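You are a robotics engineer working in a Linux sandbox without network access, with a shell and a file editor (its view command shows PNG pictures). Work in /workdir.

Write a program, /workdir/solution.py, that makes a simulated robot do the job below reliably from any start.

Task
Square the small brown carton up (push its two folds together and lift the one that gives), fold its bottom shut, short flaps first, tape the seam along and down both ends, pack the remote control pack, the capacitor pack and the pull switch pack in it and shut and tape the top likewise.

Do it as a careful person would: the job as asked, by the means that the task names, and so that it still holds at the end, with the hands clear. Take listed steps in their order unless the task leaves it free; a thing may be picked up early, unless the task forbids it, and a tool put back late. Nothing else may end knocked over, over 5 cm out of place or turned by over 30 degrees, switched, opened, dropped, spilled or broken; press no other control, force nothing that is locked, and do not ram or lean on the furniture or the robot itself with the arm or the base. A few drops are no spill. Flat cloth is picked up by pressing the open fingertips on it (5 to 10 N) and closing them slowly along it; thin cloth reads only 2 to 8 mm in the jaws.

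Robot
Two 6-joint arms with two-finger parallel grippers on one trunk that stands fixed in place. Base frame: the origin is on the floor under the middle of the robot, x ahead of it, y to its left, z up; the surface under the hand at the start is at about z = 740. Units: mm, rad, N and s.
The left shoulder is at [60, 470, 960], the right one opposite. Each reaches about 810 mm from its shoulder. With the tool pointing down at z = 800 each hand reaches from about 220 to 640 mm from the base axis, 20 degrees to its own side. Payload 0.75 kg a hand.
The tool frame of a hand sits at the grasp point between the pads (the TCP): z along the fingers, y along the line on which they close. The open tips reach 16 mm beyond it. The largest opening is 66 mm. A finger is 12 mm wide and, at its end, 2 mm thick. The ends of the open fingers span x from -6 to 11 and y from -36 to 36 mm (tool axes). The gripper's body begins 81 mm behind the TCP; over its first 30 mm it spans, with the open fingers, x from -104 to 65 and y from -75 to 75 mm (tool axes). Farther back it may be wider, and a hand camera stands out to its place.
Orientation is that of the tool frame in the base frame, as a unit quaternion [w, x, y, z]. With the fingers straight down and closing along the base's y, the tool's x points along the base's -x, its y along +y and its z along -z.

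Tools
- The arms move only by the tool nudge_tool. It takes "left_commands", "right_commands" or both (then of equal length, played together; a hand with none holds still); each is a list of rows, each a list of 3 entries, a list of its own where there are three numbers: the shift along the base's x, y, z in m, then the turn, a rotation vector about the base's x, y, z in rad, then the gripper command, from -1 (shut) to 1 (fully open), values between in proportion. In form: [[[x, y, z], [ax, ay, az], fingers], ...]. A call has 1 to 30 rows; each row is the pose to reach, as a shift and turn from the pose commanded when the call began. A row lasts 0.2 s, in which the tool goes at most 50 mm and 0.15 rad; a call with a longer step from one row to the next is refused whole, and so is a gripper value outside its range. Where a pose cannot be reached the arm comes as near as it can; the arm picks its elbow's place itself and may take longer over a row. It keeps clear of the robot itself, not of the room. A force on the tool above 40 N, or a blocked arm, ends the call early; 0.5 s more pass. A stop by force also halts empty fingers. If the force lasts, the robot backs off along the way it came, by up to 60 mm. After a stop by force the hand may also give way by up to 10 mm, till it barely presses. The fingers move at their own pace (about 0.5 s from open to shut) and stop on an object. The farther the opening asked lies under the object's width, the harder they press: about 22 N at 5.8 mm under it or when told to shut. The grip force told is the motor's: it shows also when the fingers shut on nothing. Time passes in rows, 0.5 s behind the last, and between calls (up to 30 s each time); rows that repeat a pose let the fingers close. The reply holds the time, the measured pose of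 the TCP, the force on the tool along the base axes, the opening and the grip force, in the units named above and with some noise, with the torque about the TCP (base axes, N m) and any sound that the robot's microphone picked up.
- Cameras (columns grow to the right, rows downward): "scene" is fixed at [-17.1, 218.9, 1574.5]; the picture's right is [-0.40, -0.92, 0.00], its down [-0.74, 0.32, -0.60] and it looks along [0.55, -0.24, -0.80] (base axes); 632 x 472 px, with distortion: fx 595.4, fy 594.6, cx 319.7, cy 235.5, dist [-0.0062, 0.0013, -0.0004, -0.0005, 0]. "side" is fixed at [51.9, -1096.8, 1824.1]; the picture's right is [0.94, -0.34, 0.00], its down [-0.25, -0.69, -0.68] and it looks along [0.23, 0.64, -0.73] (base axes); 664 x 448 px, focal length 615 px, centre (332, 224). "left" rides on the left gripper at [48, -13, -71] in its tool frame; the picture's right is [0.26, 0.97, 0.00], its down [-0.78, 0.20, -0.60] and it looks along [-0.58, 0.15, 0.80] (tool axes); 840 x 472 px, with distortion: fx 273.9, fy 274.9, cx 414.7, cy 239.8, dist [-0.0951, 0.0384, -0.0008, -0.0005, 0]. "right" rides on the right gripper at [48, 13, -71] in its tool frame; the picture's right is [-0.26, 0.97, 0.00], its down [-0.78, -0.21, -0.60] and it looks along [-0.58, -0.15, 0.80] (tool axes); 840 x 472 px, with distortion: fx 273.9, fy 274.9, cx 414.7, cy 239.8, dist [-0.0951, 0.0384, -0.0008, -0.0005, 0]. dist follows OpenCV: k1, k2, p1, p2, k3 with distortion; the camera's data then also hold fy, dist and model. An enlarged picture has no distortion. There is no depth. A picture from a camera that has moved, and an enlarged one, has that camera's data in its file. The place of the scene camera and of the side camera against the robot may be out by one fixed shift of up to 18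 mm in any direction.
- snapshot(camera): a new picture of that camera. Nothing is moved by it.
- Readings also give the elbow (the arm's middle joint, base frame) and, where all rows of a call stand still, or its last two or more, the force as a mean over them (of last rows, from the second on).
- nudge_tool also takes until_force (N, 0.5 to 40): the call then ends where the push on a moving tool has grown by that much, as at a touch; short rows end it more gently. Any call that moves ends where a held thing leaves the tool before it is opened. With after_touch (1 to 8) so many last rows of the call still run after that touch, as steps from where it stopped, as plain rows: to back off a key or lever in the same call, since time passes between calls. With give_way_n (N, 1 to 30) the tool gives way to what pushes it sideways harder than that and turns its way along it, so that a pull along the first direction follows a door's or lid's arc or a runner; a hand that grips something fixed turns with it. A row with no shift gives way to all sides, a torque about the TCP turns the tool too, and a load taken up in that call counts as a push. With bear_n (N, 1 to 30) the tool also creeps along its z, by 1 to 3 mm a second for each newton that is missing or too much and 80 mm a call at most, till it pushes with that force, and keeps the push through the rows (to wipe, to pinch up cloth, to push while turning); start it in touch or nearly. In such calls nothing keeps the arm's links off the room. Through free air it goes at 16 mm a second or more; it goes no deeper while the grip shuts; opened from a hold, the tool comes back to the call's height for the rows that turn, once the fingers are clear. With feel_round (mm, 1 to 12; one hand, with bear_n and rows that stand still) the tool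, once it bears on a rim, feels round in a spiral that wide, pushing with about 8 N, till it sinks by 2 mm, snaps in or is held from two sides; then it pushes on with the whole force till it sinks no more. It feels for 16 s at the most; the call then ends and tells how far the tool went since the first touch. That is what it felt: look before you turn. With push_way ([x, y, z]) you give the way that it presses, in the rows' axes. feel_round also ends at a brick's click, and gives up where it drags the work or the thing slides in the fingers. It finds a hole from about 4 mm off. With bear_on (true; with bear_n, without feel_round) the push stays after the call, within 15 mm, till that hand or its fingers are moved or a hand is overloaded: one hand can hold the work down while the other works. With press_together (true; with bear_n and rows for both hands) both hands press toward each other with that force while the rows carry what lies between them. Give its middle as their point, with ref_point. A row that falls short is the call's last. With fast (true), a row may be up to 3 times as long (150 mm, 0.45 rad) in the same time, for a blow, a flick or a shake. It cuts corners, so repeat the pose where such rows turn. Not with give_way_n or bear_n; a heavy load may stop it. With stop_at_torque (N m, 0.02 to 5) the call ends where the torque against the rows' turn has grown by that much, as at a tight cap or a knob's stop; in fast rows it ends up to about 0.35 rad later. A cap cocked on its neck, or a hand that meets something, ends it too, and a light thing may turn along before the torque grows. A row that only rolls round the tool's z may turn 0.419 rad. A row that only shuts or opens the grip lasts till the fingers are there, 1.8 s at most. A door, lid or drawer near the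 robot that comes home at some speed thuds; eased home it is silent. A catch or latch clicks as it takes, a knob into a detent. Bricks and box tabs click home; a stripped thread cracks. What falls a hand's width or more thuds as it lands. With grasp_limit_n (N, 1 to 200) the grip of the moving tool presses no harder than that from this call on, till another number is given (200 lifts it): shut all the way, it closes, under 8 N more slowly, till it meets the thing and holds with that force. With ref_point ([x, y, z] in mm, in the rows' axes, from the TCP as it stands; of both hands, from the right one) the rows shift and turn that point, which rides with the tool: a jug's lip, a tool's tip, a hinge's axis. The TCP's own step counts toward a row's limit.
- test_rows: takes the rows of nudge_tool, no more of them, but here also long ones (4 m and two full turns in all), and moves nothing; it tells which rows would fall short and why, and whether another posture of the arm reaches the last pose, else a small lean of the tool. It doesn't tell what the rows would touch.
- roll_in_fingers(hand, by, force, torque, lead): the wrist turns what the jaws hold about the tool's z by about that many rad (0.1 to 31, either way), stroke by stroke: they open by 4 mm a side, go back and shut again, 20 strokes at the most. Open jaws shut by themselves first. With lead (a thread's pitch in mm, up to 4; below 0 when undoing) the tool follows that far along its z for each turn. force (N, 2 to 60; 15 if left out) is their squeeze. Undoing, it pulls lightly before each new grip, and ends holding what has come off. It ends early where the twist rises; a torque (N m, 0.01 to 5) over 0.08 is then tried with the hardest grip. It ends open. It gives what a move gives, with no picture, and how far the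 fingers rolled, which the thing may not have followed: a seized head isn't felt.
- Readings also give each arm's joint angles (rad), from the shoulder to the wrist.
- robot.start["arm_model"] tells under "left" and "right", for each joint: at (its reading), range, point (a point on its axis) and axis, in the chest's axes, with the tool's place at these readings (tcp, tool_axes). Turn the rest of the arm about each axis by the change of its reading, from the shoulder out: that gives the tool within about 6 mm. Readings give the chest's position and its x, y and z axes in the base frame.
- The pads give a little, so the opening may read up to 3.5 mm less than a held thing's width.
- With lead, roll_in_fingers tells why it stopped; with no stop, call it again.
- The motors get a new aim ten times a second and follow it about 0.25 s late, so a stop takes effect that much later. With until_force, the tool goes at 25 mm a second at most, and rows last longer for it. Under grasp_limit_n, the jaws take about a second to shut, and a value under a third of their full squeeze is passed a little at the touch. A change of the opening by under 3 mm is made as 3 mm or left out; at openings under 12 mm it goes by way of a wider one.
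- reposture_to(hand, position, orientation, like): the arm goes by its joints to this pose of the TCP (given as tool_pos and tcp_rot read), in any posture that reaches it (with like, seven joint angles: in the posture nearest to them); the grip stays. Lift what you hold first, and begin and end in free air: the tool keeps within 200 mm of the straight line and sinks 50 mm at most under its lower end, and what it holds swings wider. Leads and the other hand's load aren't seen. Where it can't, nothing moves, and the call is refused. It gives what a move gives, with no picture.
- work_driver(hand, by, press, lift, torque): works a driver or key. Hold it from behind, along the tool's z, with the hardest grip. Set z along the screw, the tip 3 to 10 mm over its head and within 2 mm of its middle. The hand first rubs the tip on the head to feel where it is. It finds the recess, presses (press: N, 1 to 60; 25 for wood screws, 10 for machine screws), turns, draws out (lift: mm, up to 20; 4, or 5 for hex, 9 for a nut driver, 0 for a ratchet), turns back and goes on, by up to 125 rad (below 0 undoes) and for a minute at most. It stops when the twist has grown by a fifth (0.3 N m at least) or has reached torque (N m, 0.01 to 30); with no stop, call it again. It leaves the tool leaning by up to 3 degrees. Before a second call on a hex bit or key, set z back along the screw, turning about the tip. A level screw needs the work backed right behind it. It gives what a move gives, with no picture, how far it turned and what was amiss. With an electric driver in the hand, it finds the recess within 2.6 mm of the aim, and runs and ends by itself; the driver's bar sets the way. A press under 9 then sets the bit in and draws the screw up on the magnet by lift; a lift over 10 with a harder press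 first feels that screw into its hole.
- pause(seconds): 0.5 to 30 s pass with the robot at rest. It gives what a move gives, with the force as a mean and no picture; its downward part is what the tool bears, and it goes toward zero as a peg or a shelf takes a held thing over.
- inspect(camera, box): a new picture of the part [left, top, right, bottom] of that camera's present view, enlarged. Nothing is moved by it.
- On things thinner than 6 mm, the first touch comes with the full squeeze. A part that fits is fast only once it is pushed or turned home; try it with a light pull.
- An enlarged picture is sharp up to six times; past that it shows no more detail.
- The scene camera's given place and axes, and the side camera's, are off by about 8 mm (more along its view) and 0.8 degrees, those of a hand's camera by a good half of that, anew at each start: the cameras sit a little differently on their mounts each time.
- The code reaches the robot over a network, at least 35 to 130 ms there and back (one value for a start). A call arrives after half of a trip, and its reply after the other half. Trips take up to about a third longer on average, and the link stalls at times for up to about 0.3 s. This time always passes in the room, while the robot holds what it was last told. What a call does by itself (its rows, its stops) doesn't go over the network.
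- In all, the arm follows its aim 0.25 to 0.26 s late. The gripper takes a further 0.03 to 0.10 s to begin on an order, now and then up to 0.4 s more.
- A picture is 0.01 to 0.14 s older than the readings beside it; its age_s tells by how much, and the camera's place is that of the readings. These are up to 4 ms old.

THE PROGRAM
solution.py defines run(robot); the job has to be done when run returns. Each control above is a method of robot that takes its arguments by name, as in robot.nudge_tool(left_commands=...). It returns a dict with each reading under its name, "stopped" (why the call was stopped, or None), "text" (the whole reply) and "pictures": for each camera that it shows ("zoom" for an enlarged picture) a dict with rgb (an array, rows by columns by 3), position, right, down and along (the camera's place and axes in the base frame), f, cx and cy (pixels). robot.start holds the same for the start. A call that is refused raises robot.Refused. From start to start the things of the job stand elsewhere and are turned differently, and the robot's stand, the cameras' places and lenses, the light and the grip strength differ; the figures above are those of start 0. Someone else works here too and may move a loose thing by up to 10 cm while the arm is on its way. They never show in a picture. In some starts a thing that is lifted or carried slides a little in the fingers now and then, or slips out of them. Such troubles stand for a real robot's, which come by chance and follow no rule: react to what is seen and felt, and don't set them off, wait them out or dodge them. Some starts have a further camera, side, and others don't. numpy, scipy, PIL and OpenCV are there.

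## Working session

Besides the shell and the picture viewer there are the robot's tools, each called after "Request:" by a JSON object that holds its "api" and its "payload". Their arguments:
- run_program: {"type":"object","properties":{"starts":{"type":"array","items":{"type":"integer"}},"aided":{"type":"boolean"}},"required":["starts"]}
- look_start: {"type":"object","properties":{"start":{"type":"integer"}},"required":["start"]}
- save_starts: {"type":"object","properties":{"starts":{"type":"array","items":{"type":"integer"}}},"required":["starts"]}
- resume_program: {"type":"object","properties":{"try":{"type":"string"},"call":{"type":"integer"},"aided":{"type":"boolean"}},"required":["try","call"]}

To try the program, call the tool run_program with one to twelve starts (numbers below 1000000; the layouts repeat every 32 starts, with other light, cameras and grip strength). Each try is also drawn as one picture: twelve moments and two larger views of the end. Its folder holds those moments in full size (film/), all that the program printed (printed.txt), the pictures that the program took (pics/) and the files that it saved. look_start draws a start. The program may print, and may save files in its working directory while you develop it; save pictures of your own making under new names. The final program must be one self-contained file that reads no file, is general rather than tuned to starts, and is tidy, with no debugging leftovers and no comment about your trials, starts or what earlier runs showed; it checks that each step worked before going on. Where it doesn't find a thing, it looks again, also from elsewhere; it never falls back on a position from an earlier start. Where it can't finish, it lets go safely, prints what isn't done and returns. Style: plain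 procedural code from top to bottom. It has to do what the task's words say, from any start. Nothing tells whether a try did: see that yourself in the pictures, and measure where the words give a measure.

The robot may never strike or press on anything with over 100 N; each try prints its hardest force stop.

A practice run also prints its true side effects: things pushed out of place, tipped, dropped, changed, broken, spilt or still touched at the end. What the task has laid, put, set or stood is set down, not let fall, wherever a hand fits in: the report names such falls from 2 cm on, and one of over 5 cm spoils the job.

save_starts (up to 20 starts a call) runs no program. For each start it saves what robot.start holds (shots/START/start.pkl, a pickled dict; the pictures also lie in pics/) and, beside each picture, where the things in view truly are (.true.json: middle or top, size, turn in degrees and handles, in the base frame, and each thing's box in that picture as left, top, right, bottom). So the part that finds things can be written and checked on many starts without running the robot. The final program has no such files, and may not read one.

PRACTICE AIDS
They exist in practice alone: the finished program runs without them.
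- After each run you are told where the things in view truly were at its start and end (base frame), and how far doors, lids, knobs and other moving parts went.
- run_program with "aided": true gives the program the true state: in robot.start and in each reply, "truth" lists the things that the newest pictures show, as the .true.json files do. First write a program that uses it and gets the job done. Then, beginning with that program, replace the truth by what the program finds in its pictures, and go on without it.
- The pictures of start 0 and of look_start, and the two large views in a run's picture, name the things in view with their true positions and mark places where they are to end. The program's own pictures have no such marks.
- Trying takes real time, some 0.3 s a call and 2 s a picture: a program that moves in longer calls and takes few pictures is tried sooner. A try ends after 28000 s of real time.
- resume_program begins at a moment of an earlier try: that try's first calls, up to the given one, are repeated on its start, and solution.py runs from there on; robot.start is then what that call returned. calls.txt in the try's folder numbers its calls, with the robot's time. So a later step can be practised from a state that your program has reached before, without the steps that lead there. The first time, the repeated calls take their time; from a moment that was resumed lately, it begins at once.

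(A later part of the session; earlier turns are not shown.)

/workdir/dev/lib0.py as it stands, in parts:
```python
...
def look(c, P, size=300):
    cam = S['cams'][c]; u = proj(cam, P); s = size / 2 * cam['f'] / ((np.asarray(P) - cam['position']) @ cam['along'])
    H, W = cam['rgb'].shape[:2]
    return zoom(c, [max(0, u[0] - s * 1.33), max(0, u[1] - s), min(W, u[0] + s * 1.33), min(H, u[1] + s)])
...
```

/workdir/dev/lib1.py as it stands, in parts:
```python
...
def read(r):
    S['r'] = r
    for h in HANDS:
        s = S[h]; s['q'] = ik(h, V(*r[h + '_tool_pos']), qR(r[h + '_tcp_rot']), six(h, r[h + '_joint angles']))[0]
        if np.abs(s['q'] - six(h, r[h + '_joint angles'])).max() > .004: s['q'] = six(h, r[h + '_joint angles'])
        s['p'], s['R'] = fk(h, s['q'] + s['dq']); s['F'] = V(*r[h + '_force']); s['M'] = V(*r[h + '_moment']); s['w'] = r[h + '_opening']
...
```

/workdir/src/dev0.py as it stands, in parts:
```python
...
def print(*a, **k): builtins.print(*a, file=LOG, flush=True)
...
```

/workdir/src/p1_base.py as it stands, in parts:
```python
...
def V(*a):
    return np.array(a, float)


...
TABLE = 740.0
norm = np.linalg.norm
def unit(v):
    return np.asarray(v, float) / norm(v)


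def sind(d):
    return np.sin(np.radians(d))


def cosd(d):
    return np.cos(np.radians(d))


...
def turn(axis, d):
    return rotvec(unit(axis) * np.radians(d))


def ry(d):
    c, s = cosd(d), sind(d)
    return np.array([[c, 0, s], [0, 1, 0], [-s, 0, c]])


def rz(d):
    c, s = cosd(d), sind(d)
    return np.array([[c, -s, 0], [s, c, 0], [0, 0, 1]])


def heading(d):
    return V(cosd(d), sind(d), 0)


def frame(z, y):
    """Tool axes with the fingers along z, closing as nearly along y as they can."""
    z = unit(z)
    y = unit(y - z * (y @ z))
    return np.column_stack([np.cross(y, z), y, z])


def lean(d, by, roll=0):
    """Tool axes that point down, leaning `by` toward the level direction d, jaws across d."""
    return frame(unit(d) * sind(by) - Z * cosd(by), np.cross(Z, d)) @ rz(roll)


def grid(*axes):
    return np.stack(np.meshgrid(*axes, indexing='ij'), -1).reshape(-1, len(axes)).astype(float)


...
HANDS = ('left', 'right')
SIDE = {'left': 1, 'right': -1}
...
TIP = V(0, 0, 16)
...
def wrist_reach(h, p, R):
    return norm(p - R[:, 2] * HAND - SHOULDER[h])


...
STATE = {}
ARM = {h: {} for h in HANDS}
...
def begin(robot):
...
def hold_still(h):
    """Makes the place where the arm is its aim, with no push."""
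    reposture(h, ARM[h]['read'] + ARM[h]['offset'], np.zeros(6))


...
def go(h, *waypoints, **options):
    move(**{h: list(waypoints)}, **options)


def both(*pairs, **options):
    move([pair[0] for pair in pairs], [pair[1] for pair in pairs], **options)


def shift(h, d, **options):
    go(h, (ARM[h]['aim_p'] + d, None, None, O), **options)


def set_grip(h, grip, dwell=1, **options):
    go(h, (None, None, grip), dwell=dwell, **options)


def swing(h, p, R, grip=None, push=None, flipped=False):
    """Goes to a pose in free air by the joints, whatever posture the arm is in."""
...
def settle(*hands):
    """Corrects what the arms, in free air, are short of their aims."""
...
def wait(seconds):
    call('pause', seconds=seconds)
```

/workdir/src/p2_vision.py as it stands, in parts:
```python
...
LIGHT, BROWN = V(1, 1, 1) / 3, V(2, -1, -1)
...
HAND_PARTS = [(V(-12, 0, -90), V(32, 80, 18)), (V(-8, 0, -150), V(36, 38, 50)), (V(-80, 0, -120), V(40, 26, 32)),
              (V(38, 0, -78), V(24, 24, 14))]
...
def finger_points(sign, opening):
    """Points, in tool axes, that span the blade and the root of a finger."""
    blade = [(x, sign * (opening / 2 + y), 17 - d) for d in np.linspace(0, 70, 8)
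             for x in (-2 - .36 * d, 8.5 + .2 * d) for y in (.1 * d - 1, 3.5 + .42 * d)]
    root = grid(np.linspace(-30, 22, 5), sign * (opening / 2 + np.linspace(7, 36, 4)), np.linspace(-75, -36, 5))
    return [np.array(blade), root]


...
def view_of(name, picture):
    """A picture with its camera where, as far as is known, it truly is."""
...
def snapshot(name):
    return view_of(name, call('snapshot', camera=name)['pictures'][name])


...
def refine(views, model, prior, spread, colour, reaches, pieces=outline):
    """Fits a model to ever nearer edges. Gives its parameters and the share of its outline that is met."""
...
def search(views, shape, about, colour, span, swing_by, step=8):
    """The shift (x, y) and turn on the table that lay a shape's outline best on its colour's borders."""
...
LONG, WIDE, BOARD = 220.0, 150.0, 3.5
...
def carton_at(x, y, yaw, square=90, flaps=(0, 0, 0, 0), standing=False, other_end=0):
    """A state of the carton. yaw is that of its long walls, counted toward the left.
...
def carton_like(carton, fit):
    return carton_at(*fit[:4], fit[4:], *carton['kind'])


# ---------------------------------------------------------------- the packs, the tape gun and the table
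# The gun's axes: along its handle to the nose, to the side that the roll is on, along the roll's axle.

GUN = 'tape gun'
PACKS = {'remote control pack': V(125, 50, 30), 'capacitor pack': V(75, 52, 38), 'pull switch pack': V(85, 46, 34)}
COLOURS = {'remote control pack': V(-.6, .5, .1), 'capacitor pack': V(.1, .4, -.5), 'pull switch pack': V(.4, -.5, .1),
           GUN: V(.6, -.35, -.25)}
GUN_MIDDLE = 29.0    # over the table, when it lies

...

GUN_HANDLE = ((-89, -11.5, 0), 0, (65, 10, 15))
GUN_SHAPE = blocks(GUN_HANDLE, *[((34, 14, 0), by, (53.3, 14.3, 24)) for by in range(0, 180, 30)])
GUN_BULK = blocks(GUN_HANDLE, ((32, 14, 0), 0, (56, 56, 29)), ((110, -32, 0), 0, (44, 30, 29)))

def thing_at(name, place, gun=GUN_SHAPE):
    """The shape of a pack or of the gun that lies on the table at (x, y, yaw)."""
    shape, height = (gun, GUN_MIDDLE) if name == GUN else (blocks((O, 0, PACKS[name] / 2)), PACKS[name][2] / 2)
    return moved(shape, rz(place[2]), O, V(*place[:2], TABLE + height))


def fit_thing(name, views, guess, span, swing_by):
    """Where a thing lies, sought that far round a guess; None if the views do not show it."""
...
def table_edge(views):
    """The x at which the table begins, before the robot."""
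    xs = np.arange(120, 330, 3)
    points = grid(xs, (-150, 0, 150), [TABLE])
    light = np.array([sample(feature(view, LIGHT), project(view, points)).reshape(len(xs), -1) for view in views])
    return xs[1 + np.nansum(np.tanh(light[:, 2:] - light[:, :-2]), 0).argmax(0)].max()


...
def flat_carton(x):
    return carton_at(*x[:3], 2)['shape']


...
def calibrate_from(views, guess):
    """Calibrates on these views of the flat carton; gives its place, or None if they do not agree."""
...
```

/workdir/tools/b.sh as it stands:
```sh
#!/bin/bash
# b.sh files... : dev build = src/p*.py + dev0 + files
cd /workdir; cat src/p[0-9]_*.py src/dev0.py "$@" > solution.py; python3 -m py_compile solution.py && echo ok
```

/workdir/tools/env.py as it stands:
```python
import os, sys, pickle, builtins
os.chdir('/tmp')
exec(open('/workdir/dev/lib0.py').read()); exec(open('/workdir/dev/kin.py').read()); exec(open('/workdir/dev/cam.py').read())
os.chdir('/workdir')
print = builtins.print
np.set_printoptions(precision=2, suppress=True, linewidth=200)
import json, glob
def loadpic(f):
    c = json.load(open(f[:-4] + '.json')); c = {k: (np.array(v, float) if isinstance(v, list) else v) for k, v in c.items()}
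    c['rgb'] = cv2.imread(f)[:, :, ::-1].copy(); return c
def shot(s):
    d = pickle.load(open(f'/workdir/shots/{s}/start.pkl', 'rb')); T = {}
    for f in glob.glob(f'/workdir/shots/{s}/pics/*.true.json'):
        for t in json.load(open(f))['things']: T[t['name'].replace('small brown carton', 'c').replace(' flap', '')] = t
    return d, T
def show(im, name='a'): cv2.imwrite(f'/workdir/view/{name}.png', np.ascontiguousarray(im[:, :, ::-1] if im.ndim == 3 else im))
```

View /workdir/view/a.png

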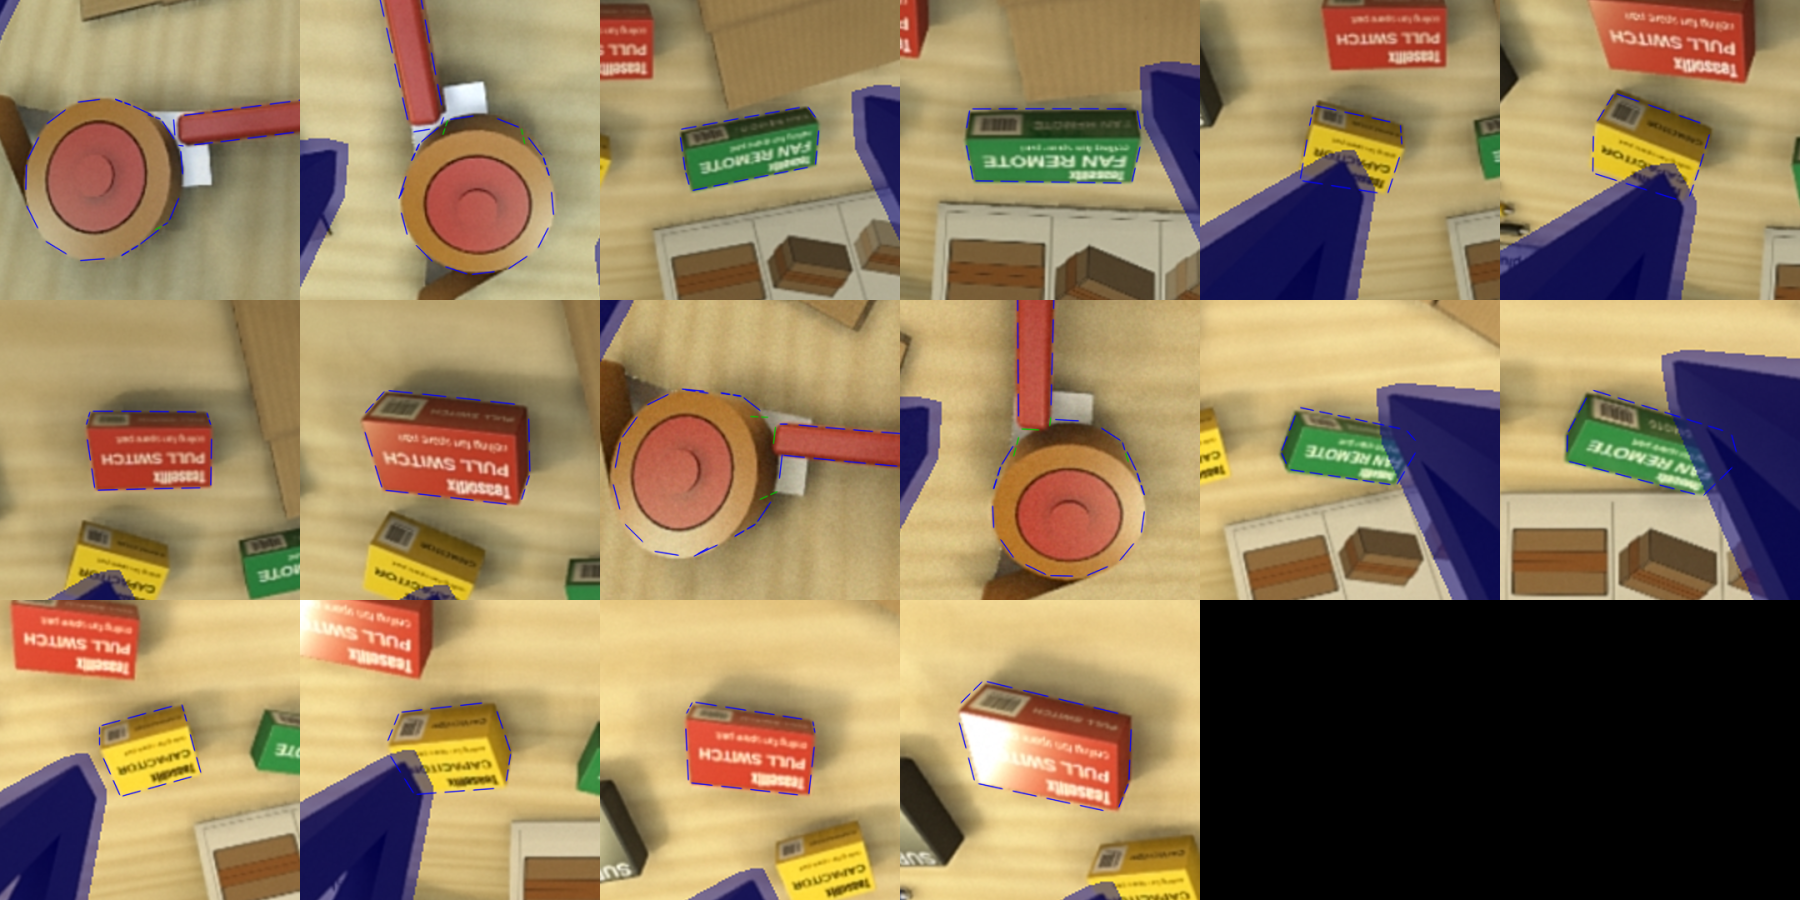

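```bash
cd /workdir
python3 - <<'E'
s=open('src/p2_vision.py').read()
s=s.replace("GUN_HANDLE = ((-89, -11.5, 0)","GUN_HANDLE = ((-88, -16.5, 0)").replace("((34, 14, 0), by","((35, 9, 0), by").replace("((32, 14, 0), 0, (56, 56, 29)), ((110, -32, 0), 0, (44, 30, 29))","((35, 9, 0), 0, (54, 54, 29)), ((112, -34, 0), 0, (42, 29, 29))")
s=s.replace('''    return carton_at(*fit[:4], fit[4:], *carton['kind'])
''','''    return carton_at(*fit[:4], fit[4:], *carton['kind'])


def fit_carton(views, guess):
    """The state of the carton near a guess at it, and the share of its outline that the views bear out."""
    fit = guess['fit'].copy()
    fit[:3] += search(views, guess['shape'], guess['middle'], BROWN, 120, 24)
    fit, met, _ = refine(views, lambda x, view: carton_like(guess, x)['shape'], fit, V(8, 8, 4, 4, 6, 6, 6, 6), BROWN,
                         (8, 5, 3))
    return carton_like(guess, fit), met
''')
open('src/p2_vision.py','w').write(s)
E
cat > src/p3_steps.py <<'E'

# ---------------------------------------------------------------- looking

# Where a camera goes to see the flat carton: x, y toward its own side, z, its picture's up, wrist flipped.
CALIBRATION_POSES = [(362, 227, 1062, 158, False), (238, 22, 1117, 177, False), (279, -38, 1111, 12, False),
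                     (490, 187, 1107, -39, False), (350, 210, 960, 100, False), (426, 190, 1023, 71, True),
                     (297, 50, 1057, 8, True), (330, 300, 1110, 90, False)]
BENCH = V(380, 20, TABLE)


def aim_camera(h, eye, target, up, above=18):
    """The tool pose that puts the hand's camera at `eye` with the target above its axis, clear of the fingers."""
    position, axes = ARM[h]['mount']
    R = frame(target - eye, -up) @ turn(X, -above) @ axes.T
    return eye - R @ position, R


def look_from(h, eye, target, up, flipped=False):
    swing(h, *aim_camera(h, eye, target, up), grip=1, flipped=flipped)
    return snapshot(h)


def park(h):
    swing(h, *aim_camera(h, V(330, SIDE[h] * 360, 1110), BENCH, Z), grip=1)


def survey():
    """Calibrates on the flat carton and finds it, the gun, the packs and the table's edge; False if it can't."""
    for h in HANDS:
        park(h)
    views = []
    for h in HANDS:
        for x, y, z, up, flipped in CALIBRATION_POSES:
            try:
                views.append(look_from(h, V(x, SIDE[h] * y, z), BENCH, heading(-SIDE[h] * up), flipped))
            except STATE['troubles']:
                continue
        park(h)
    place = V(*BENCH[:2], 90)
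    place = calibrate_from(views, place + search(views[:2] + views[-2:], flat_carton(place), BENCH, BROWN, 200, 45, 14))
    if place is None:
        return False
    STATE.update(carton=carton_at(*place, 2), guesses=[], edge=table_edge(views[::3]), things={})
    for name in (GUN, *PACKS):
        guess, span, swing_by = ((400, 350, 0), 200, 60) if name == GUN else ((550, -150, 90), 280, 90)
        near = [view for view in views if (view['name'] == 'left') == (name == GUN)]
        STATE['things'][name] = fit_thing(name, near, guess, span, swing_by)
        if STATE['things'][name] is None:
            find_thing(name, guess, span)
    return True


def find_thing(name, guess, span):
    """Looks for a pack or the gun on the table, from one place after another."""
    target, views = V(*guess[:2], TABLE + 20), []
    h = 'left' if name == GUN else 'right'
    for back, aside, up in ((110, 40, -X), (60, 120, Z), (170, 100, -X), (190, -20, Z)):
        eye = V(np.clip(target[0] - back, 290, 480), target[1] + SIDE[h] * aside, 1100)
        eye[1] = SIDE[h] * max(SIDE[h] * eye[1], 120)
        views.append(look_from(h, eye, target, up))
        place = fit_thing(name, views[-2:], guess, span, 180 if name == GUN else 90) if len(views) > 1 else None
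        if place is not None:
            STATE['things'][name] = place
            return place
    raise RuntimeError('the %s is not to be seen' % name)


def expect(*cartons):
    """Notes states that the carton may be in after what is about to be done, the likeliest first."""
    STATE['guesses'] = [*cartons, *STATE['guesses'], STATE['carton']][:4]


def see_carton(hands=HANDS):
    """The carton's state; it is looked at anew if it has been touched since the last look."""
    if not STATE['guesses']:
        return STATE['carton']
    views, target = [], STATE['guesses'][0]['middle']
    for eye in (V(330, 300, 1120), V(250, 200, 1180), V(470, 260, 1130)):
        views = views[-2:] + [look_from(h, eye * (1, SIDE[h], 1), target, Z) for h in hands]
        carton, met = max((fit_carton(views, guess) for guess in STATE['guesses']), key=lambda fit: fit[1])
        if met > .55:
            STATE.update(carton=carton, guesses=[])
            return carton
    raise RuntimeError('the carton is not to be made out')


# ---------------------------------------------------------------- choosing places

def hand_points(p, R, grip=1, push=None):
    opening = 33 * (grip + 1)
    body = [middle + grid(*[np.linspace(-1, 1, 6)] * 3) * half for middle, half in HAND_PARTS]
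    return p + np.vstack(finger_points(1, opening) + finger_points(-1, opening) + body) @ R.T


def clearance(points, shapes):
    middles, axes, halves = (np.concatenate(part) for part in zip(*shapes))
    outside = np.abs(np.einsum('pnj,njk->pnk', points[:, None] - middles, axes)) - halves
    return (norm(outside.clip(0), axis=2) + outside.max(2).clip(None, 0)).min(initial=100)


def obstacles(but=None):
    return [thing_at(name, place, GUN_BULK) for name, place in STATE['things'].items() if name != but]


def turning_place():
    """Where the carton, flat or being turned over, and the hands on it keep clear of all else."""
    lying = carton_at(0, 0, 90)
    flat = carton_at(0, OPENING_SHIFT, 90, 2)
    poses = fold_tips(flat, 2, 0, 0)
    for tipped, roll, out, up in ((0, 0, 0, 20), (0, 90, 30, 25), (-45, 45, 30, 25), (-90, 0, 30, 25)):
        poses += clamp(lying, tipped, roll, out, up, gap=20)
    footprint = flat['middle'] + grid(np.linspace(-127, 127, 9), np.linspace(-185, 185, 13), [0])
    points = np.vstack([hand_points(*pose) for pose in poses] + [footprint])
    points, others = points[points[:, 2] < TABLE + 80], obstacles()
    return max(grid(np.arange(max(325, STATE['edge'] + 90), 391, 5), np.arange(-90, 41, 10), [0]),
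               key=lambda p: min(clearance(points + p, others), 18) - norm(p - V(355, 0, 0)) / 10)[:2]


def taping_place():
    return V(max(335, STATE['edge'] + 95), 25, 42)


def is_at(carton, place, within=15, turned=6):
    return norm(carton['fit'][:2] - place[:2]) < within and abs(carton['yaw'] - place[2]) < turned


def approach(poses, flipped=False):
    """Brings both hands, one after the other, to their poses in free air."""
    for h, pose in zip(HANDS, poses):
        swing(h, *pose[:3], flipped=flipped)


# ---------------------------------------------------------------- squaring up

FRONT_CORNER = V(-1.6, 0, 16.2)    # of the shut fingers' end, when the tool leans
OPENING_SHIFT = 62                 # how far to the right the carton's middle goes as it is opened


def slide_flat(carton, place):
    """Slides the flat carton to (x, y, yaw) under two fingertips."""
    def tips(x, up, push):
        out = [heading(x[2]) * SIDE[h] for h in HANDS]
        return [(V(*x[:2], TABLE + 10 + up) + d * 120 - lean(-d, 10) @ TIP, lean(-d, 10), -1, push) for d in out]
    start = carton['fit'][:3]
    pull = np.r_[place[:2] - start[:2], 0] / max(norm(place[:2] - start[:2]) / 3.5, 5)
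    approach(tips(start, 80, O))
    both(tips(start, 12, O), step=20)
    settle(*HANDS)
    expect(carton_at(*place, 2))
    both(tips(start, 0, O), tips(start, 0, -Z * 9), step=5, dwell=1)
    both(*[tips(start + (place - start) * u, 0, pull - Z * 9) for u in np.linspace(0, 1, 6)], step=10, dwell=1)
    both(tips(place, 0, -Z * 5), tips(place, 5, O), tips(place, 60, O), step=12)


def fold_tips(carton, square, tipped, squeeze, lift=0):
    """Fingertips at the carton's two folds, once it is opened to `square` and tipped up about its right foot."""
    def travel(angle):
        return WIDE * (1 - cosd(angle) - np.interp(angle, (32, 85), (.152, 0))) * (angle > 32)
    u, wall = -carton['along'], square - tipped
    foot = V(*carton['fit'][:2], TABLE) + u * (LONG - WIDE * cosd(carton['square'])) / 2
    foot = foot + u * (travel(wall) - travel(carton['square']))
    low_fold = foot + LONG * (Z * sind(tipped) - u * cosd(tipped))
    high_fold = foot + WIDE * (u * cosd(wall) + Z * sind(wall))
    diagonal, skin = unit(high_fold - low_fold), u * BOARD * sind(wall)
    by = np.interp(square, (48, 85, 135), (21, 51, 56))
    left = low_fold - skin + Z * (lift + 9.6 * sind(by) + np.interp(square, (20, 45), (-1.5, 3)))
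    left_push = squeeze * diagonal * (1, 1, tipped > 0) - Z * np.interp(square, (6, 32), (7, 0)) * (lift == 0)
    right = high_fold + skin + Z * (lift - min(square / 4, 10 + tipped / 5, 14))
    RL, RR = lean(u, by), lean(-u, np.interp(square, (10, 60, 85, 110, 140), (11, 4, 4, 12, 30)))
    return [(left - RL @ FRONT_CORNER, RL, -1, left_push), (right - RR @ FRONT_CORNER, RR, -1, -squeeze * diagonal)]


def open_carton(carton, attempt):
    """Pushes the folds together, lifts the one that gives and bends the walls past square, so that they stay."""
    def apart(poses, left, right):
        return [(p + carton['along'] * by, *rest) for (p, *rest), by in zip(poses, (left, -right))]

    def fold_gap(key):
        return norm(np.subtract(*[ARM[h][key + 'p'] + ARM[h][key + 'R'] @ FRONT_CORNER for h in HANDS]))
    start = carton['square']
    approach(apart(fold_tips(carton, start, 0, 0, 70), 10, 12))
    both(apart(fold_tips(carton, start, 0, 0, 10), 7, 10), step=20)
    settle(*HANDS)
    opened = carton['fit'][:2] - carton['along'][:2] * OPENING_SHIFT
    expect(carton_at(*opened, carton['yaw'], 86), carton_at(*carton['fit'][:3], 25), carton_at(*opened, carton['yaw'], 60))
    both(apart(fold_tips(carton, start, 0, 0), 7, 10), step=4, dwell=1)
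    carton = carton_at(*(carton['middle'] + carton['along'] * 7)[:2], carton['yaw'], start)
    squeezes = (2, 6, 12, 20, 32, 45, 58, 72, 85), np.array((22, 22, 21, 17, 14, 11, 9, 8, 7))
    first = np.interp(start, *squeezes) * (1 + .15 * attempt)
    go('right', apart(fold_tips(carton, start, 0, 4), 0, -4)[1], step=5)
    both(*[fold_tips(carton, start, 0, first * share) for share in (.3, .6, .85, 1)], step=4, dwell=1)
    for angles in ((6, 12, 20, 32), (45, 58), (72, 85)):
        way = [fold_tips(carton, a, 0, min(first, np.interp(a, *squeezes) + 3 * attempt * (a < 25)))
               for a in angles if a > start]
        if way:
            both(*way, step=7, dwell=1)
            if abs(fold_gap('') - fold_gap('aim_')) > 14:
                raise RuntimeError('the fold did not give')
    both(*[fold_tips(carton, 85 + tipped, tipped, 6) for tipped in (0, 10, 20, 30, 40, 51)], step=12)
    wait(10)
    both(*[fold_tips(carton, 85 + tipped, tipped, tipped / 10) for tipped in (50, 40, 30, 20, 10, 0)], step=12)
    both(apart(fold_tips(carton, 85, 0, 0, 10), 40, 45), apart(fold_tips(carton, 85, 0, 0, 120), 60, 60), step=20)


# ---------------------------------------------------------------- turning and moving the carton

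def clamp(carton, tipped, roll, out, up, squeeze=0, gap=0, lift=0):
    """Both hands on the short walls, with the carton's near end tipped up by that much from lying.

    The fingertips are `out` and `up` from the walls' middles, as the carton lies.
    """
    away, along, upward = (rz(carton['yaw'] - 90) @ ry(tipped)).T
    height = 78 * cosd(tipped) + (127 if tipped > 0 else -54) * sind(tipped) + lift
    back = rz(carton['yaw'] - 90) @ ry(roll) @ Z
    poses = []
    for h in HANDS:
        inward = -SIDE[h] * along
        R = turn(np.cross(Z, inward), 6) @ frame(inward, np.cross(back, inward))
        tip = V(*carton['fit'][:2], TABLE + height) - inward * (113.3 + gap) + away * out + upward * up
        poses.append((tip - R @ TIP, R, .2, inward * squeeze))
    return poses


def quarter_turn(carton, start, end, roll, out, up, result):
    """Rolls the carton, held by its short walls, over one edge."""
    def hands(tipped, *more):
        return clamp(carton, tipped, roll + tipped - start, out, up, *more)
    approach(hands(start, 0, 30, 120), flipped=True)
    both(hands(start, 0, 20), spin=.14)
    settle(*HANDS)
    expect(result)
    both(hands(start), hands(start, 8), step=6, dwell=1)
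    both(hands(start, 8, 0, 12), step=6)
    both(*[hands(tipped, 8, 0, 12) for tipped in np.linspace(start, end, 9)], step=15, spin=.1)
    both(hands(end, 8), hands(end), hands(end, 0, 20, 5), step=6)
    both(hands(end, 0, 50, 130))


def shove(carton, place):
    """Moves the standing carton to (x, y, yaw) between the open fingers, at two of its corners."""
    def cage(x, up, gap):
        t, poses = heading(x[2]), []
        for h in HANDS:
            out = SIDE[h] * unit(t + np.cross(Z, t))
            corner = V(*x[:2], carton['middle'][2] + 19 + up) + SIDE[h] * (t * 113.3 + np.cross(Z, t) * 78.3)
            poses.append((corner - out * (27 - gap) - lean(-out, 20) @ TIP, lean(-out, 20), 1, O))
        return poses
    start = carton['fit'][:3]
    end = place + V(0, 0, np.clip(place[2] - start[2], -5, 5))
    approach(cage(start, 85, 15))
    settle(*HANDS)
    expect(carton_like(carton, np.r_[place, carton['fit'][3:]]))
    both(cage(start, 0, 15), *[cage(start + (end - start) * u, 0, 0) for u in np.linspace(0, 1, 7)], step=12, dwell=1)
    both(cage(place, 0, 15), cage(place, 85, 15), step=20)


def drag(carton, place):
    """Moves the standing carton to (x, y, yaw) by its left short flap."""
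    def pinch(x, up, grip):
        t, angle = heading(x[2]), carton['flaps'][3]
        R = turn(t, -15) @ frame(t * sind(angle) - Z * cosd(angle), t)
        return V(*x[:2], carton['middle'][2] + 47.5 + 36 * cosd(angle) + up) + t * (111.7 - 36 * sind(angle)), R, grip
    start = carton['fit'][:3]
    swing('left', *pinch(start, 85, .3))
    settle('left')
    expect(carton_like(carton, np.r_[place, carton['fit'][3:]]))
    go('left', pinch(start, 0, .3), step=15)
    settle('left')
    set_grip('left', -1, grasp_limit_n=200)
    go('left', *[pinch(start + (place - start) * u, 1, -1) for u in (.25, .5, .75, 1)], step=10, spin=.06, dwell=1)
    set_grip('left', .3)
    shift('left', Z * 85)


# ---------------------------------------------------------------- flaps

def flap_point(carton, h, long, angle, radius, off):
    """A point `off` outside a flap on that hand's side, `radius` from its hinge, and the flap's outward normal."""
    out = SIDE[h] * carton['across' if long else 'along']
    hinge = carton['middle'] + (out * 76.6 + Z * 50.5 if long else out * 110 + Z * 47.5)
    normal = Z * sind(angle) + out * cosd(angle)
    return hinge + radius * (Z * cosd(angle) - out * sind(angle)) + off * normal, normal


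def with_flaps(carton, long=None, short=None):
    flaps = [old if new is None else new for old, new in zip(carton['flaps'], (long, short) * 2)]
    return carton_like(carton, np.r_[carton['fit'][:4], flaps])


def fold_short_flaps(carton, attempt):
    """Folds both short flaps well past shut and holds them, so that they spring back no farther than shut."""
    def tips(angle, radius, off, push):
        poses = []
        for h in HANDS:
            point, normal = flap_point(carton, h, False, max(angle, carton['flaps'][2 + SIDE[h]] - 4), radius, 3 + off)
            R = lean(-SIDE[h] * carton['along'], 15, -90)
            point, R = point - R[:, 0] * 12, turn(np.cross(R[:, 0], Z), -7) @ R
            poses.append((point - R @ TIP, R, -1, -push * normal))
        return poses

    def radius(angle):
        return np.interp(max(angle, carton['flaps'][[1, 3]].max()), (10, 30, 60, 100), (58, 55, 48, 42))
    before = tips(-20, radius(0), 22, 0)
    approach([(p + Z * 70, *rest) for p, *rest in before])
    both(before)
    settle(*HANDS)
    expect(with_flaps(carton, short=84))
    both(*[tips(a, radius(a), 0, push) for a, push in ((0, 0), (5, 2), (10, 4), (20, 4), (30, 4), (45, 4))], step=3.5)
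    both(*[tips(a, radius(a), 0, 4) for a in (60, 80, 100, 120, 135, 146)], step=7)
    wait(14 + 8 * attempt)
    both(*[tips(a, 42, 0, 0) for a in np.linspace(146, 60, 5)], tips(60, 45, 110, 0), step=15)


def spread_long_flaps(carton):
    """Bends both long flaps out and down, so that a hand gets into the carton."""
    def tips(angle, radius=52, off=0, push=0):
        poses = []
        for h in HANDS:
            point, normal = flap_point(carton, h, True, min(angle, carton['flaps'][1 + SIDE[h]]), radius, -4 - off)
            R = lean(-SIDE[h] * carton['along'], 35)
            poses.append((point - R @ TIP, R, -1, push * normal))
        return poses
    before = tips(20, off=14)
    approach([(p + Z * 75, *rest) for p, *rest in before])
    settle(*HANDS)
    expect(with_flaps(carton, long=-77))
    both(before, step=15)
    both(*[tips(-a, push=min(7, a / 8)) for a in range(0, 121, 15)], step=8)
    wait(6)
    both(*[tips(-a, off=off) for a, off in ((100, 0), (80, 5), (60, 10), (40, 20))], step=15)
    both([(ARM[h]['aim_p'] + Z * 70 + SIDE[h] * carton['along'] * 40,) for h in HANDS])


def holding_pose(carton, up=0, press=0, back=0, opening=66, roll=0):
    """The right hand with a fingertip on each long flap, near the far end."""
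    d = rz(52) @ carton['along']
    R = turn(d, roll) @ lean(d, 40, 180)
    tip = carton['middle'] + carton['along'] * 80 - carton['across'] * 21 + Z * (55.5 + up)
    return tip - R @ V(0, opening / 2, 16), R, opening / 33 - 1, -Z * press - carton['along'] * back


def fold_long_flaps(carton):
    """Folds both long flaps shut; the right hand takes both over and stays, holding them down."""
    def tips(angle, off=0, push=0):
        poses = []
        for h in HANDS:
            now = max(angle, carton['flaps'][1 + SIDE[h]])
            more, face = np.interp(now, (-45, 0), (14, 0)), max(now, -35)
            point, normal = flap_point(carton, h, True, face, 55, off + 4 - SIDE[h])
            point += flap_point(carton, h, True, now, 76, 3)[0] - flap_point(carton, h, True, face, 76, 3)[0]
            R = (lean(rz(-135) @ carton['along'], 42 + more) if h == 'left' else
                 lean(rz(52) @ carton['along'], 40 + more, 180))
            poses.append((point + carton['along'] * 80 - R @ TIP, R, -1, -push * normal))
        return poses
    start = carton['flaps'][[0, 2]].min()
    before = tips(start, 25)
    approach([(p + Z * 70, *rest) for p, *rest in before])
    both(before)
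    settle(*HANDS)
    expect(with_flaps(carton, 90, 90), with_flaps(carton, 45))
    schedule = (-65, 3), (-50, 4), (-35, 4), (-20, 5), (0, 5), (5, 6), (15, 9), (30, 9), (45, 8), (60, 8), (75, 9), (90, 11)
    both(tips(start), *[tips(a, 0, push) for a, push in schedule if a > start], step=5.5)
    go('right', *[holding_pose(carton, 2, 9, 0, opening, 12) for opening in np.linspace(0, 66, 12)])
    go('right', holding_pose(carton, 0, 20), spin=.05, dwell=1)
    away = ARM['left']['aim_p'] + carton['across'] * 60 + carton['along'] * 30 + Z * 110
    go('left', tips(90, 10)[0], (away,), step=20)
E
cat > src/p4_tape.py <<'E'

# ---------------------------------------------------------------- the tape gun

ROLLER = V(139.5, -47.5, 0)    # in the gun's axes
GUN_WEIGHT = 3.4


def gun_in_hand(swung, grasp):
    """The gun's middle and axes in the tool's axes, hanging by that angle from a grasp point on its handle."""
    axes = np.array([[cosd(swung), 0, sind(swung)], [0, -1, 0], [sind(swung), 0, -cosd(swung)]]).T
    return -axes @ grasp, axes


def carry_gun(middle, axes):
    STATE['gun'] = middle, axes
    ARM['left'].update(push_at=middle + axes @ ROLLER, load=GUN_WEIGHT, load_at=middle + axes @ V(25, 0, -5))


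def gun_pose(roller, way, forward_by):
    """The left hand's pose with the roller at a point, the nose down and the handle leaning along `way`."""
    middle, axes = STATE['gun']
    nose, axle = -Z * cosd(forward_by) - way * sind(forward_by), np.cross(Z, way)
    gun = np.column_stack([nose, np.cross(axle, nose), axle])
    R = gun @ axes.T
    return roller - gun @ ROLLER - R @ middle, R


def gun_grasp(place, up=0):
    nose = heading(place[2])
    side = np.cross(Z, nose)
    return V(*place[:2], TABLE + 22 + up) - nose * 42 - side * 16.5, frame(-Z, -side)


def see_gun_in_hand():
    snapshot('left')
    carry_gun(*gun_in_hand(47, V(-51, -18, -14)))


def take_gun():
    """Takes the gun by its handle, lightly at first, so that it swings nose down against the hand."""
    for attempt in range(4):
        place = find_thing(GUN, STATE['things'][GUN], 130)
        swing('left', *gun_grasp(place, 150), .6)
        go('left', gun_grasp(place, 70))
        settle('left')
        seen = fit_thing(GUN, [snapshot('left')], place, 20, 0)
        if seen is None or norm(seen - place) > 8:
            shift('left', Z * 150)
            continue
        go('left', gun_grasp(seen), step=12)
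        settle('left')
        set_grip('left', -1, 2, grasp_limit_n=13)
        if not 12 < ARM['left']['opening'] < 26:
            set_grip('left', .6)
            shift('left', Z * 200)
            continue
        STATE.setdefault('gun_home', seen)
        STATE['gun'] = gun_in_hand(0, V(-42, -16.5, -7))
        shift('left', Z * 135, step=12)
        set_grip('left', -1, 3, grasp_limit_n=200)
        shift('left', Z * 100, step=20)
        see_gun_in_hand()
        go('left', gun_pose(V(400, 330, 900), Y, 0), by_joints=True)
        return
    raise RuntimeError('the tape gun could not be taken')


def put_gun_back():
    """Sets the gun's nose on the table where it lay and lowers the handle about it."""
    def handle(angle, up=0):
        return nose_tip + Z * up + turn(np.cross(Z, nose), angle) @ (Z * 21 - nose * 195), R
    place = STATE['gun_home']
    nose, R = heading(place[2]), gun_grasp(place)[1]
    nose_tip = gun_grasp(place, -21)[0] + nose * 190
    go('left', (*gun_pose(V(400, 330, 930), Y, 0), None, O), by_joints=True)
    go('left', handle(45, 60), by_joints=True)
    go('left', handle(45, 10), step=12)
    ARM['left'].update(push_at=O, load=1.5)
    go('left', handle(45), handle(39), handle(29), step=8, grasp_limit_n=13)
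    ARM['left'].update(load=0)
    go('left', handle(20), handle(10), handle(0), step=8, dwell=1)
    set_grip('left', .5, 2, grasp_limit_n=200)
    del STATE['gun']
    STATE['things'][GUN] = place
    shift('left', Z * 150)


def pressing_pose(carton, along, across, up, press=0, turned=30, by=25):
    """The open right hand over the carton's top."""
    R = lean(rz(turned) @ carton['along'], by, 180)
    return carton['middle'] + carton['along'] * along + carton['across'] * across + Z * (57 + up) - R @ TIP, R, 1, -Z * press


def run_tape(carton, held):
    """Rolls the tape up the near end, along the seam and down the far end, and cuts it there.

    `held` is the carton as it stood when the right hand took over its flaps.
    """
    def roller(along, up, forward_by, push=0, press=0):
        return (*gun_pose(c + t * along + Z * up, t, forward_by), None, t * push - Z * press)

    def roll(*stations, **options):
        go('left', *[roller(*station) for station in stations], **{'step': 8, **options})
    c, t, k = carton['middle'], carton['along'], carton['across']
    go('left', gun_pose(V(260, 230, 980), heading(50), 0), gun_pose(V(*(c - t * 160 + k * 130)[:2], 950), t, 0),
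       roller(-150, 75, 0), roller(-145, 14, 0))
    settle('left')
    expect(with_flaps(carton, 90, 90), with_flaps(carton, 50, 84))
    STATE['heard'] = ''
    for push in (6, 7.5, 9):
        both(*[(roller(*station), holding_pose(held, 0, 20, back)) for station, back in
               (((-128, 14, 0), 0), ((-127, 14, 0, push), push - 1))], step=8, dwell=1)
        both(*[(roller(-127, up, 0, push + 1), holding_pose(held, 0, 20, push - 1)) for up in (35, 55)], step=8, dwell=2)
        if 'rip' in STATE['heard']:
            break
        both(*[(roller(-140, up, 0), holding_pose(held, 0, 20)) for up in (50, 14)], step=12)
    else:
        raise RuntimeError('the tape did not stick')
    both((roller(-127, 70, 0, 5), holding_pose(held, 0, 20, 3)), (roller(-125, 82, 0, 3), holding_pose(held, 0, 20)), step=8)
    roll((-108, 80, 3, 1), (-104, 68, 5, 1, 5), (-80, 66, 8, 2, 7))
    go('right', holding_pose(held, 25), pressing_pose(carton, 80, -120, 90, 0, 25, 42), step=15)
    roll((-40, 66, 12, 2, 6), (0, 66, 15, 2, 6), (40, 66, 20, 2, 6), (75, 66, 30, 2, 6))
    go('right', pressing_pose(carton, 60, -140, 90, 0, 25, 42), pressing_pose(carton, -70, -120, 60, 0, 30, 30),
       *[pressing_pose(carton, -80, -20, up, press) for up, press in ((25, 0), (0, 0), (0, 20))], step=20)
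    roll((100, 65, 44, 2, 5), (113, 65, 52, 2, 4), (122, 61, 54, 0, 4), (126, 50, 54, -4, 3), (126, 35, 54, -6, 2),
         (126, 18, 54, -6))
    torn = 'snap' in STATE['heard']
    for forward_by in (44, 38, 32, 26):
        if 'snap' not in STATE['heard']:
            roll((126, 18, forward_by, -5), dwell=1)
    roll((160, 30, 30), (170, 80, 30), step=15)
    both([(ARM[h]['aim_p'] + V(0, SIDE[h] * 50, 70), None, None, O) for h in HANDS])
    if torn:
        raise RuntimeError('the tape tore before the far end')


# ---------------------------------------------------------------- packing

# For each pack: its place in the carton (along, across), how far toward the hand it is gripped, and how hard.
PACKING = {'remote control pack': (25, -32, 35, 14), 'capacitor pack': (60, 33, 12, 10), 'pull switch pack': (-37, 33, -20, 10)}


def pack_grasp(name, place, h, by, outward):
    """A grasp across a pack, the hand leaning `by` along it and `outward` across it."""
    toward = heading(place[2]) * np.sign(sind(place[2]) + 1e-9)
    R = turn(toward, -outward) @ lean(-SIDE[h] * toward, by)
    return V(*place[:2], TABLE + PACKS[name][2] - 16) + SIDE[h] * toward * PACKING[name][2] - R @ TIP, R


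def pack_release(name, carton, h):
    along, across, off, _ = PACKING[name]
    t = -SIDE[h] * carton['along']
    R = turn(carton['along'], 12 * np.sign(across)) @ lean(t, 22)
    return carton['middle'] + t * (along - off - 6) + carton['across'] * across + Z * 3, R


def best_grasp(name, carton):
    """(merit, hand, lean, outward lean) of the grasp on a pack that is best within reach and clear of all else."""
    others, options = obstacles(name) + [carton['shape']], []
    for h in HANDS if name == 'remote control pack' else ('right',):
        for by, outward in grid((22, 30, 37), (0, 8, 15)):
            p, R = pack_grasp(name, STATE['things'][name], h, by, outward)
            reach = max(wrist_reach(h, p, R), wrist_reach(h, p + Z * 90, R), wrist_reach(h, *pack_release(name, carton, h)))
            room = clearance(hand_points(p, R)[::3], others)
            options.append((min(room, 8) - max(0, reach - 570) / 2 - (by - 22 + outward) / 10, h, by, outward))
    return max(options)


def packing_place(carton):
    def merit(place):
        spread = carton_at(*place, 90, (-77, 0, -77, 0), *carton['kind'])
        merits = [best_grasp(name, spread)[0] for name in PACKS if name in STATE['things']]
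        return min(merits) + np.mean(merits) / 4 - abs(place[1]) / 50
    return max(grid([max(325, STATE['edge'] + 85)], np.arange(-40, 81, 20), [90]), key=merit)


def pack(name, carton):
    """Takes a pack from the table and sets it into the carton."""
    place = STATE['things'][name]
    for _ in range(3):
        _, h, by, outward = best_grasp(name, carton)
        p, R = pack_grasp(name, place, h, by, outward)
        swing(h, p + Z * 190 - R[:, 2] * 40, R, 1)
        go(h, (p + Z * 75 - R[:, 2] * 15,))
        settle(h)
        seen = fit_thing(name, [snapshot(h)], place, 20, 10)
        if seen is not None and norm(seen - place) < 12:
            break
        shift(h, Z * 150 - R[:, 2] * 30)
        park(h)
        place = find_thing(name, place, 130)
    else:
        raise RuntimeError('the %s is not where it was seen' % name)
    p, R = pack_grasp(name, seen, h, by, outward)
    go(h, (p + Z * 40 - R[:, 2] * 8, R), (p,), step=12)
    settle(h)
    set_grip(h, -1, 2, grasp_limit_n=PACKING[name][3])
    if ARM[h]['opening'] < PACKS[name][1] - 10:
        raise RuntimeError('the fingers missed the ' + name)
    q, Q = pack_release(name, carton, h)
    shift(h, Z * 60, step=12)
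    go(h, (V(p[0] - 30, p[1] + SIDE[h] * 10, 965), turn(carton['along'], -outward) @ lean(-SIDE[h] * carton['along'], 22)),
       (q + Z * 185, Q), (q + Z * 70,))
    settle(h)
    expect(carton)
    go(h, (q,), step=10)
    set_grip(h, (PACKS[name][1] + 7) / 33 - 1, 2)
    del STATE['things'][name]
    shift(h, Z * 165, step=20)
E
cat > src/p5_job.py <<'E'

# ---------------------------------------------------------------- the job

def back_off():
    """After a trouble: lets go of the carton, puts the gun back and takes both hands up and away."""
    for h in HANDS:
        hold_still(h)
    for h in HANDS:
        if h == 'right' or 'gun' not in STATE:
            if ARM[h]['opening'] > 1 or ARM[h]['p'][2] > TABLE + 100:
                set_grip(h, min(1, (ARM[h]['opening'] + 20) / 33 - 1))
        rise = np.clip(1060 - ARM[h]['p'][2], 0, 220)
        go(h, (ARM[h]['aim_p'] - ARM[h]['aim_R'][:, 2] * 25,), (ARM[h]['aim_p'] + V(0, SIDE[h] * 40, rise),), step=15)
    if 'gun' in STATE:
        put_gun_back()


def work_till(done, act, what, tries=4):
    """Acts on the carton, looking at it after each attempt, till `done` holds for it."""
    for attempt in range(tries):
        carton = see_carton()
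        if done(carton):
            return
        try:
            act(carton, attempt)
        except STATE['troubles'] as trouble:
            print('While trying to %s: %s' % (what, trouble))
            expect()
            back_off()
    if not done(see_carton()):
        raise RuntimeError('could not ' + what)


def bring_to(place, means, within=15, turned=6):
    work_till(lambda carton: is_at(carton, place, within, turned), lambda carton, attempt: means(carton, place),
              'move the carton')


def square_up():
    place = V(*turning_place(), 90)
    bring_to(place + V(0, OPENING_SHIFT, 0), slide_flat, 12, 5)
    work_till(lambda carton: carton['square'] > 78, open_carton, 'square the carton up', 6)


def stand_on_end():
    def tip_up(carton, attempt):
        quarter_turn(carton, 0, 90, 0, 0, 20, carton_at(*carton['fit'][:4], standing=True))
    work_till(lambda carton: carton['kind'][0], tip_up, 'stand the carton on end')


def shut_and_tape():
    def tape(carton, attempt):
        fold_long_flaps(carton)
        shut = see_carton(['left'])
        take_gun()
        run_tape(shut, carton)
        put_gun_back()
    bring_to(taping_place(), drag)
    work_till(lambda carton: carton['flaps'][[1, 3]].min() > 77, fold_short_flaps, 'fold the short flaps')
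    work_till(lambda carton: carton['flaps'].min() > 80, tape, 'tape the seam', 3)


def turn_over():
    def tip_over(carton, attempt):
        x, y, yaw, square = carton['fit'][:4]
        if carton['kind'][0]:
            quarter_turn(carton, 90, 0, 90, 0, 20, carton_at(x, y, yaw, square, (90,) * 4))
        else:
            quarter_turn(carton, 0, -90, 90, 30, 25, carton_at(x, y, yaw, 180 - square, standing=True, other_end=90))
    bring_to(V(*turning_place(), 90), shove, 15, 7)
    work_till(lambda carton: carton['kind'] == (True, 90), tip_over, 'turn the carton over', 6)


def pack_all():
    bring_to(packing_place(see_carton()), drag, 10, 5)
    work_till(lambda carton: carton['flaps'][[0, 2]].max() < -62, lambda carton, attempt: spread_long_flaps(carton),
              'spread the long flaps')
    for name in PACKS:
        def pack_it(carton, attempt):
            if attempt:
                find_thing(name, STATE['things'][name], 200)
            pack(name, carton)
        work_till(lambda carton: name not in STATE['things'], pack_it, 'pack the ' + name)


JOB = [('square the carton up', square_up), ('stand it on end', stand_on_end), ('shut and tape its bottom', shut_and_tape),
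       ('turn it over', turn_over), ('pack the three packs', pack_all), ('shut and tape its top', shut_and_tape)]


def run(robot):
    begin(robot)
    STATE['troubles'] = RuntimeError, robot.Refused
    for h in HANDS:
        view_of(h, robot.start['pictures'][h])
    left_to_do = list(JOB)
    try:
        if not any(survey() for _ in range(3)):
            raise RuntimeError('the flat carton is not to be seen')
        while left_to_do:
            left_to_do[0][1]()
            del left_to_do[0]
    except STATE['troubles'] as trouble:
        print('Stopped: %s. Not done: %s.' % (trouble, ', '.join(what for what, _ in left_to_do)))
        back_off()
    for h in HANDS:
        park(h)
E
tools/b.sh; cat tools/dry.py | head -50
```

```text
ok
import sys, os
exec(open('/workdir/tools/env.py').read()); exec(open('/workdir/tools/body.py').read()); exec(open('/workdir/dev/lib1.py').read())
for f in sys.argv[1:]: exec(open(f).read())
DRY = True
class Rb: start = {}
def call(name, **k): S['n'] += 1; return {'stopped': None}
snap = look = tr = st = trim = sync = lambda *a, **k: None
def mark(n): print('-- mark', n)
def gun(*a): pass
def check(h, a, D):
    if D > 604 or np.any(a < QLO) or np.any(a > QHI): S['lim'] = f'LIMIT {h} {np.round(a,2)} {D:.0f}'
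def play(rows, **k):
    n = len(next(iter(rows.values()))); g = 999; o = {h: [] for h in rows}
    for i in range(n):
        for h in rows: S[h]['a'], S[h]['g'], S[h]['push'] = rows[h][i]
        P = {h: armpts(h, S[h]['a'], 33*(1+S[h]['g']), False) for h in HANDS}
        if S.get('holding'):
            p, R = fk('left', S['left']['a']); P['left'] = np.vstack([P['left'], p + (S['gp'] + GUNPTS @ S['gR'].T) @ R.T])
        g = min(g, gap(P['left'], P['right']))
        for h in rows:
            a = S[h]['a']; pts = fk(h, a, True)[3]; q = P[h]; st_ = q[(q[:, 0] < 150) & (abs(q[:, 1]) < 330)]
            o[h].append(np.r_[q[:, 2].min()-740, st_[:, 2].min()-833 if len(st_) else 99, np.linalg.norm(pts[3]-pts[0]), np.degrees(a[3:]), boxdist(q, *S['box']) if S.get('box') else 99])
    s = f"L{sys._getframe(2).f_lineno if sys._getframe(2).f_code.co_name not in ('go','by') else sys._getframe(3).f_lineno} n{n} gap {g:.0f}"
    for h in rows:
        S[h]['cp'], S[h]['cR'] = S[h]['p'], S[h]['R'] = fk(h, S[h]['a']); A = np.array(o[h]); lo, hi = A.min(0), A.max(0)
        s += f" | {h[0]} tab {lo[0]:.0f}" + (f" stand {lo[1]:.0f}" if lo[1] < 60 else '') + (f" box {lo[6]:.0f}" if lo[6] < 30 else '') + f" D {lo[2]:.0f}..{hi[2]:.0f} J4 {A[0,3]:.0f}>{A[-1,3]:.0f} J5 {lo[4]:.0f}..{hi[4]:.0f} J6 {A[0,5]:.0f}>{A[-1,5]:.0f}"
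    print(s, S.pop('lim', ''))
    return {'stopped': None}
run(Rb)
```

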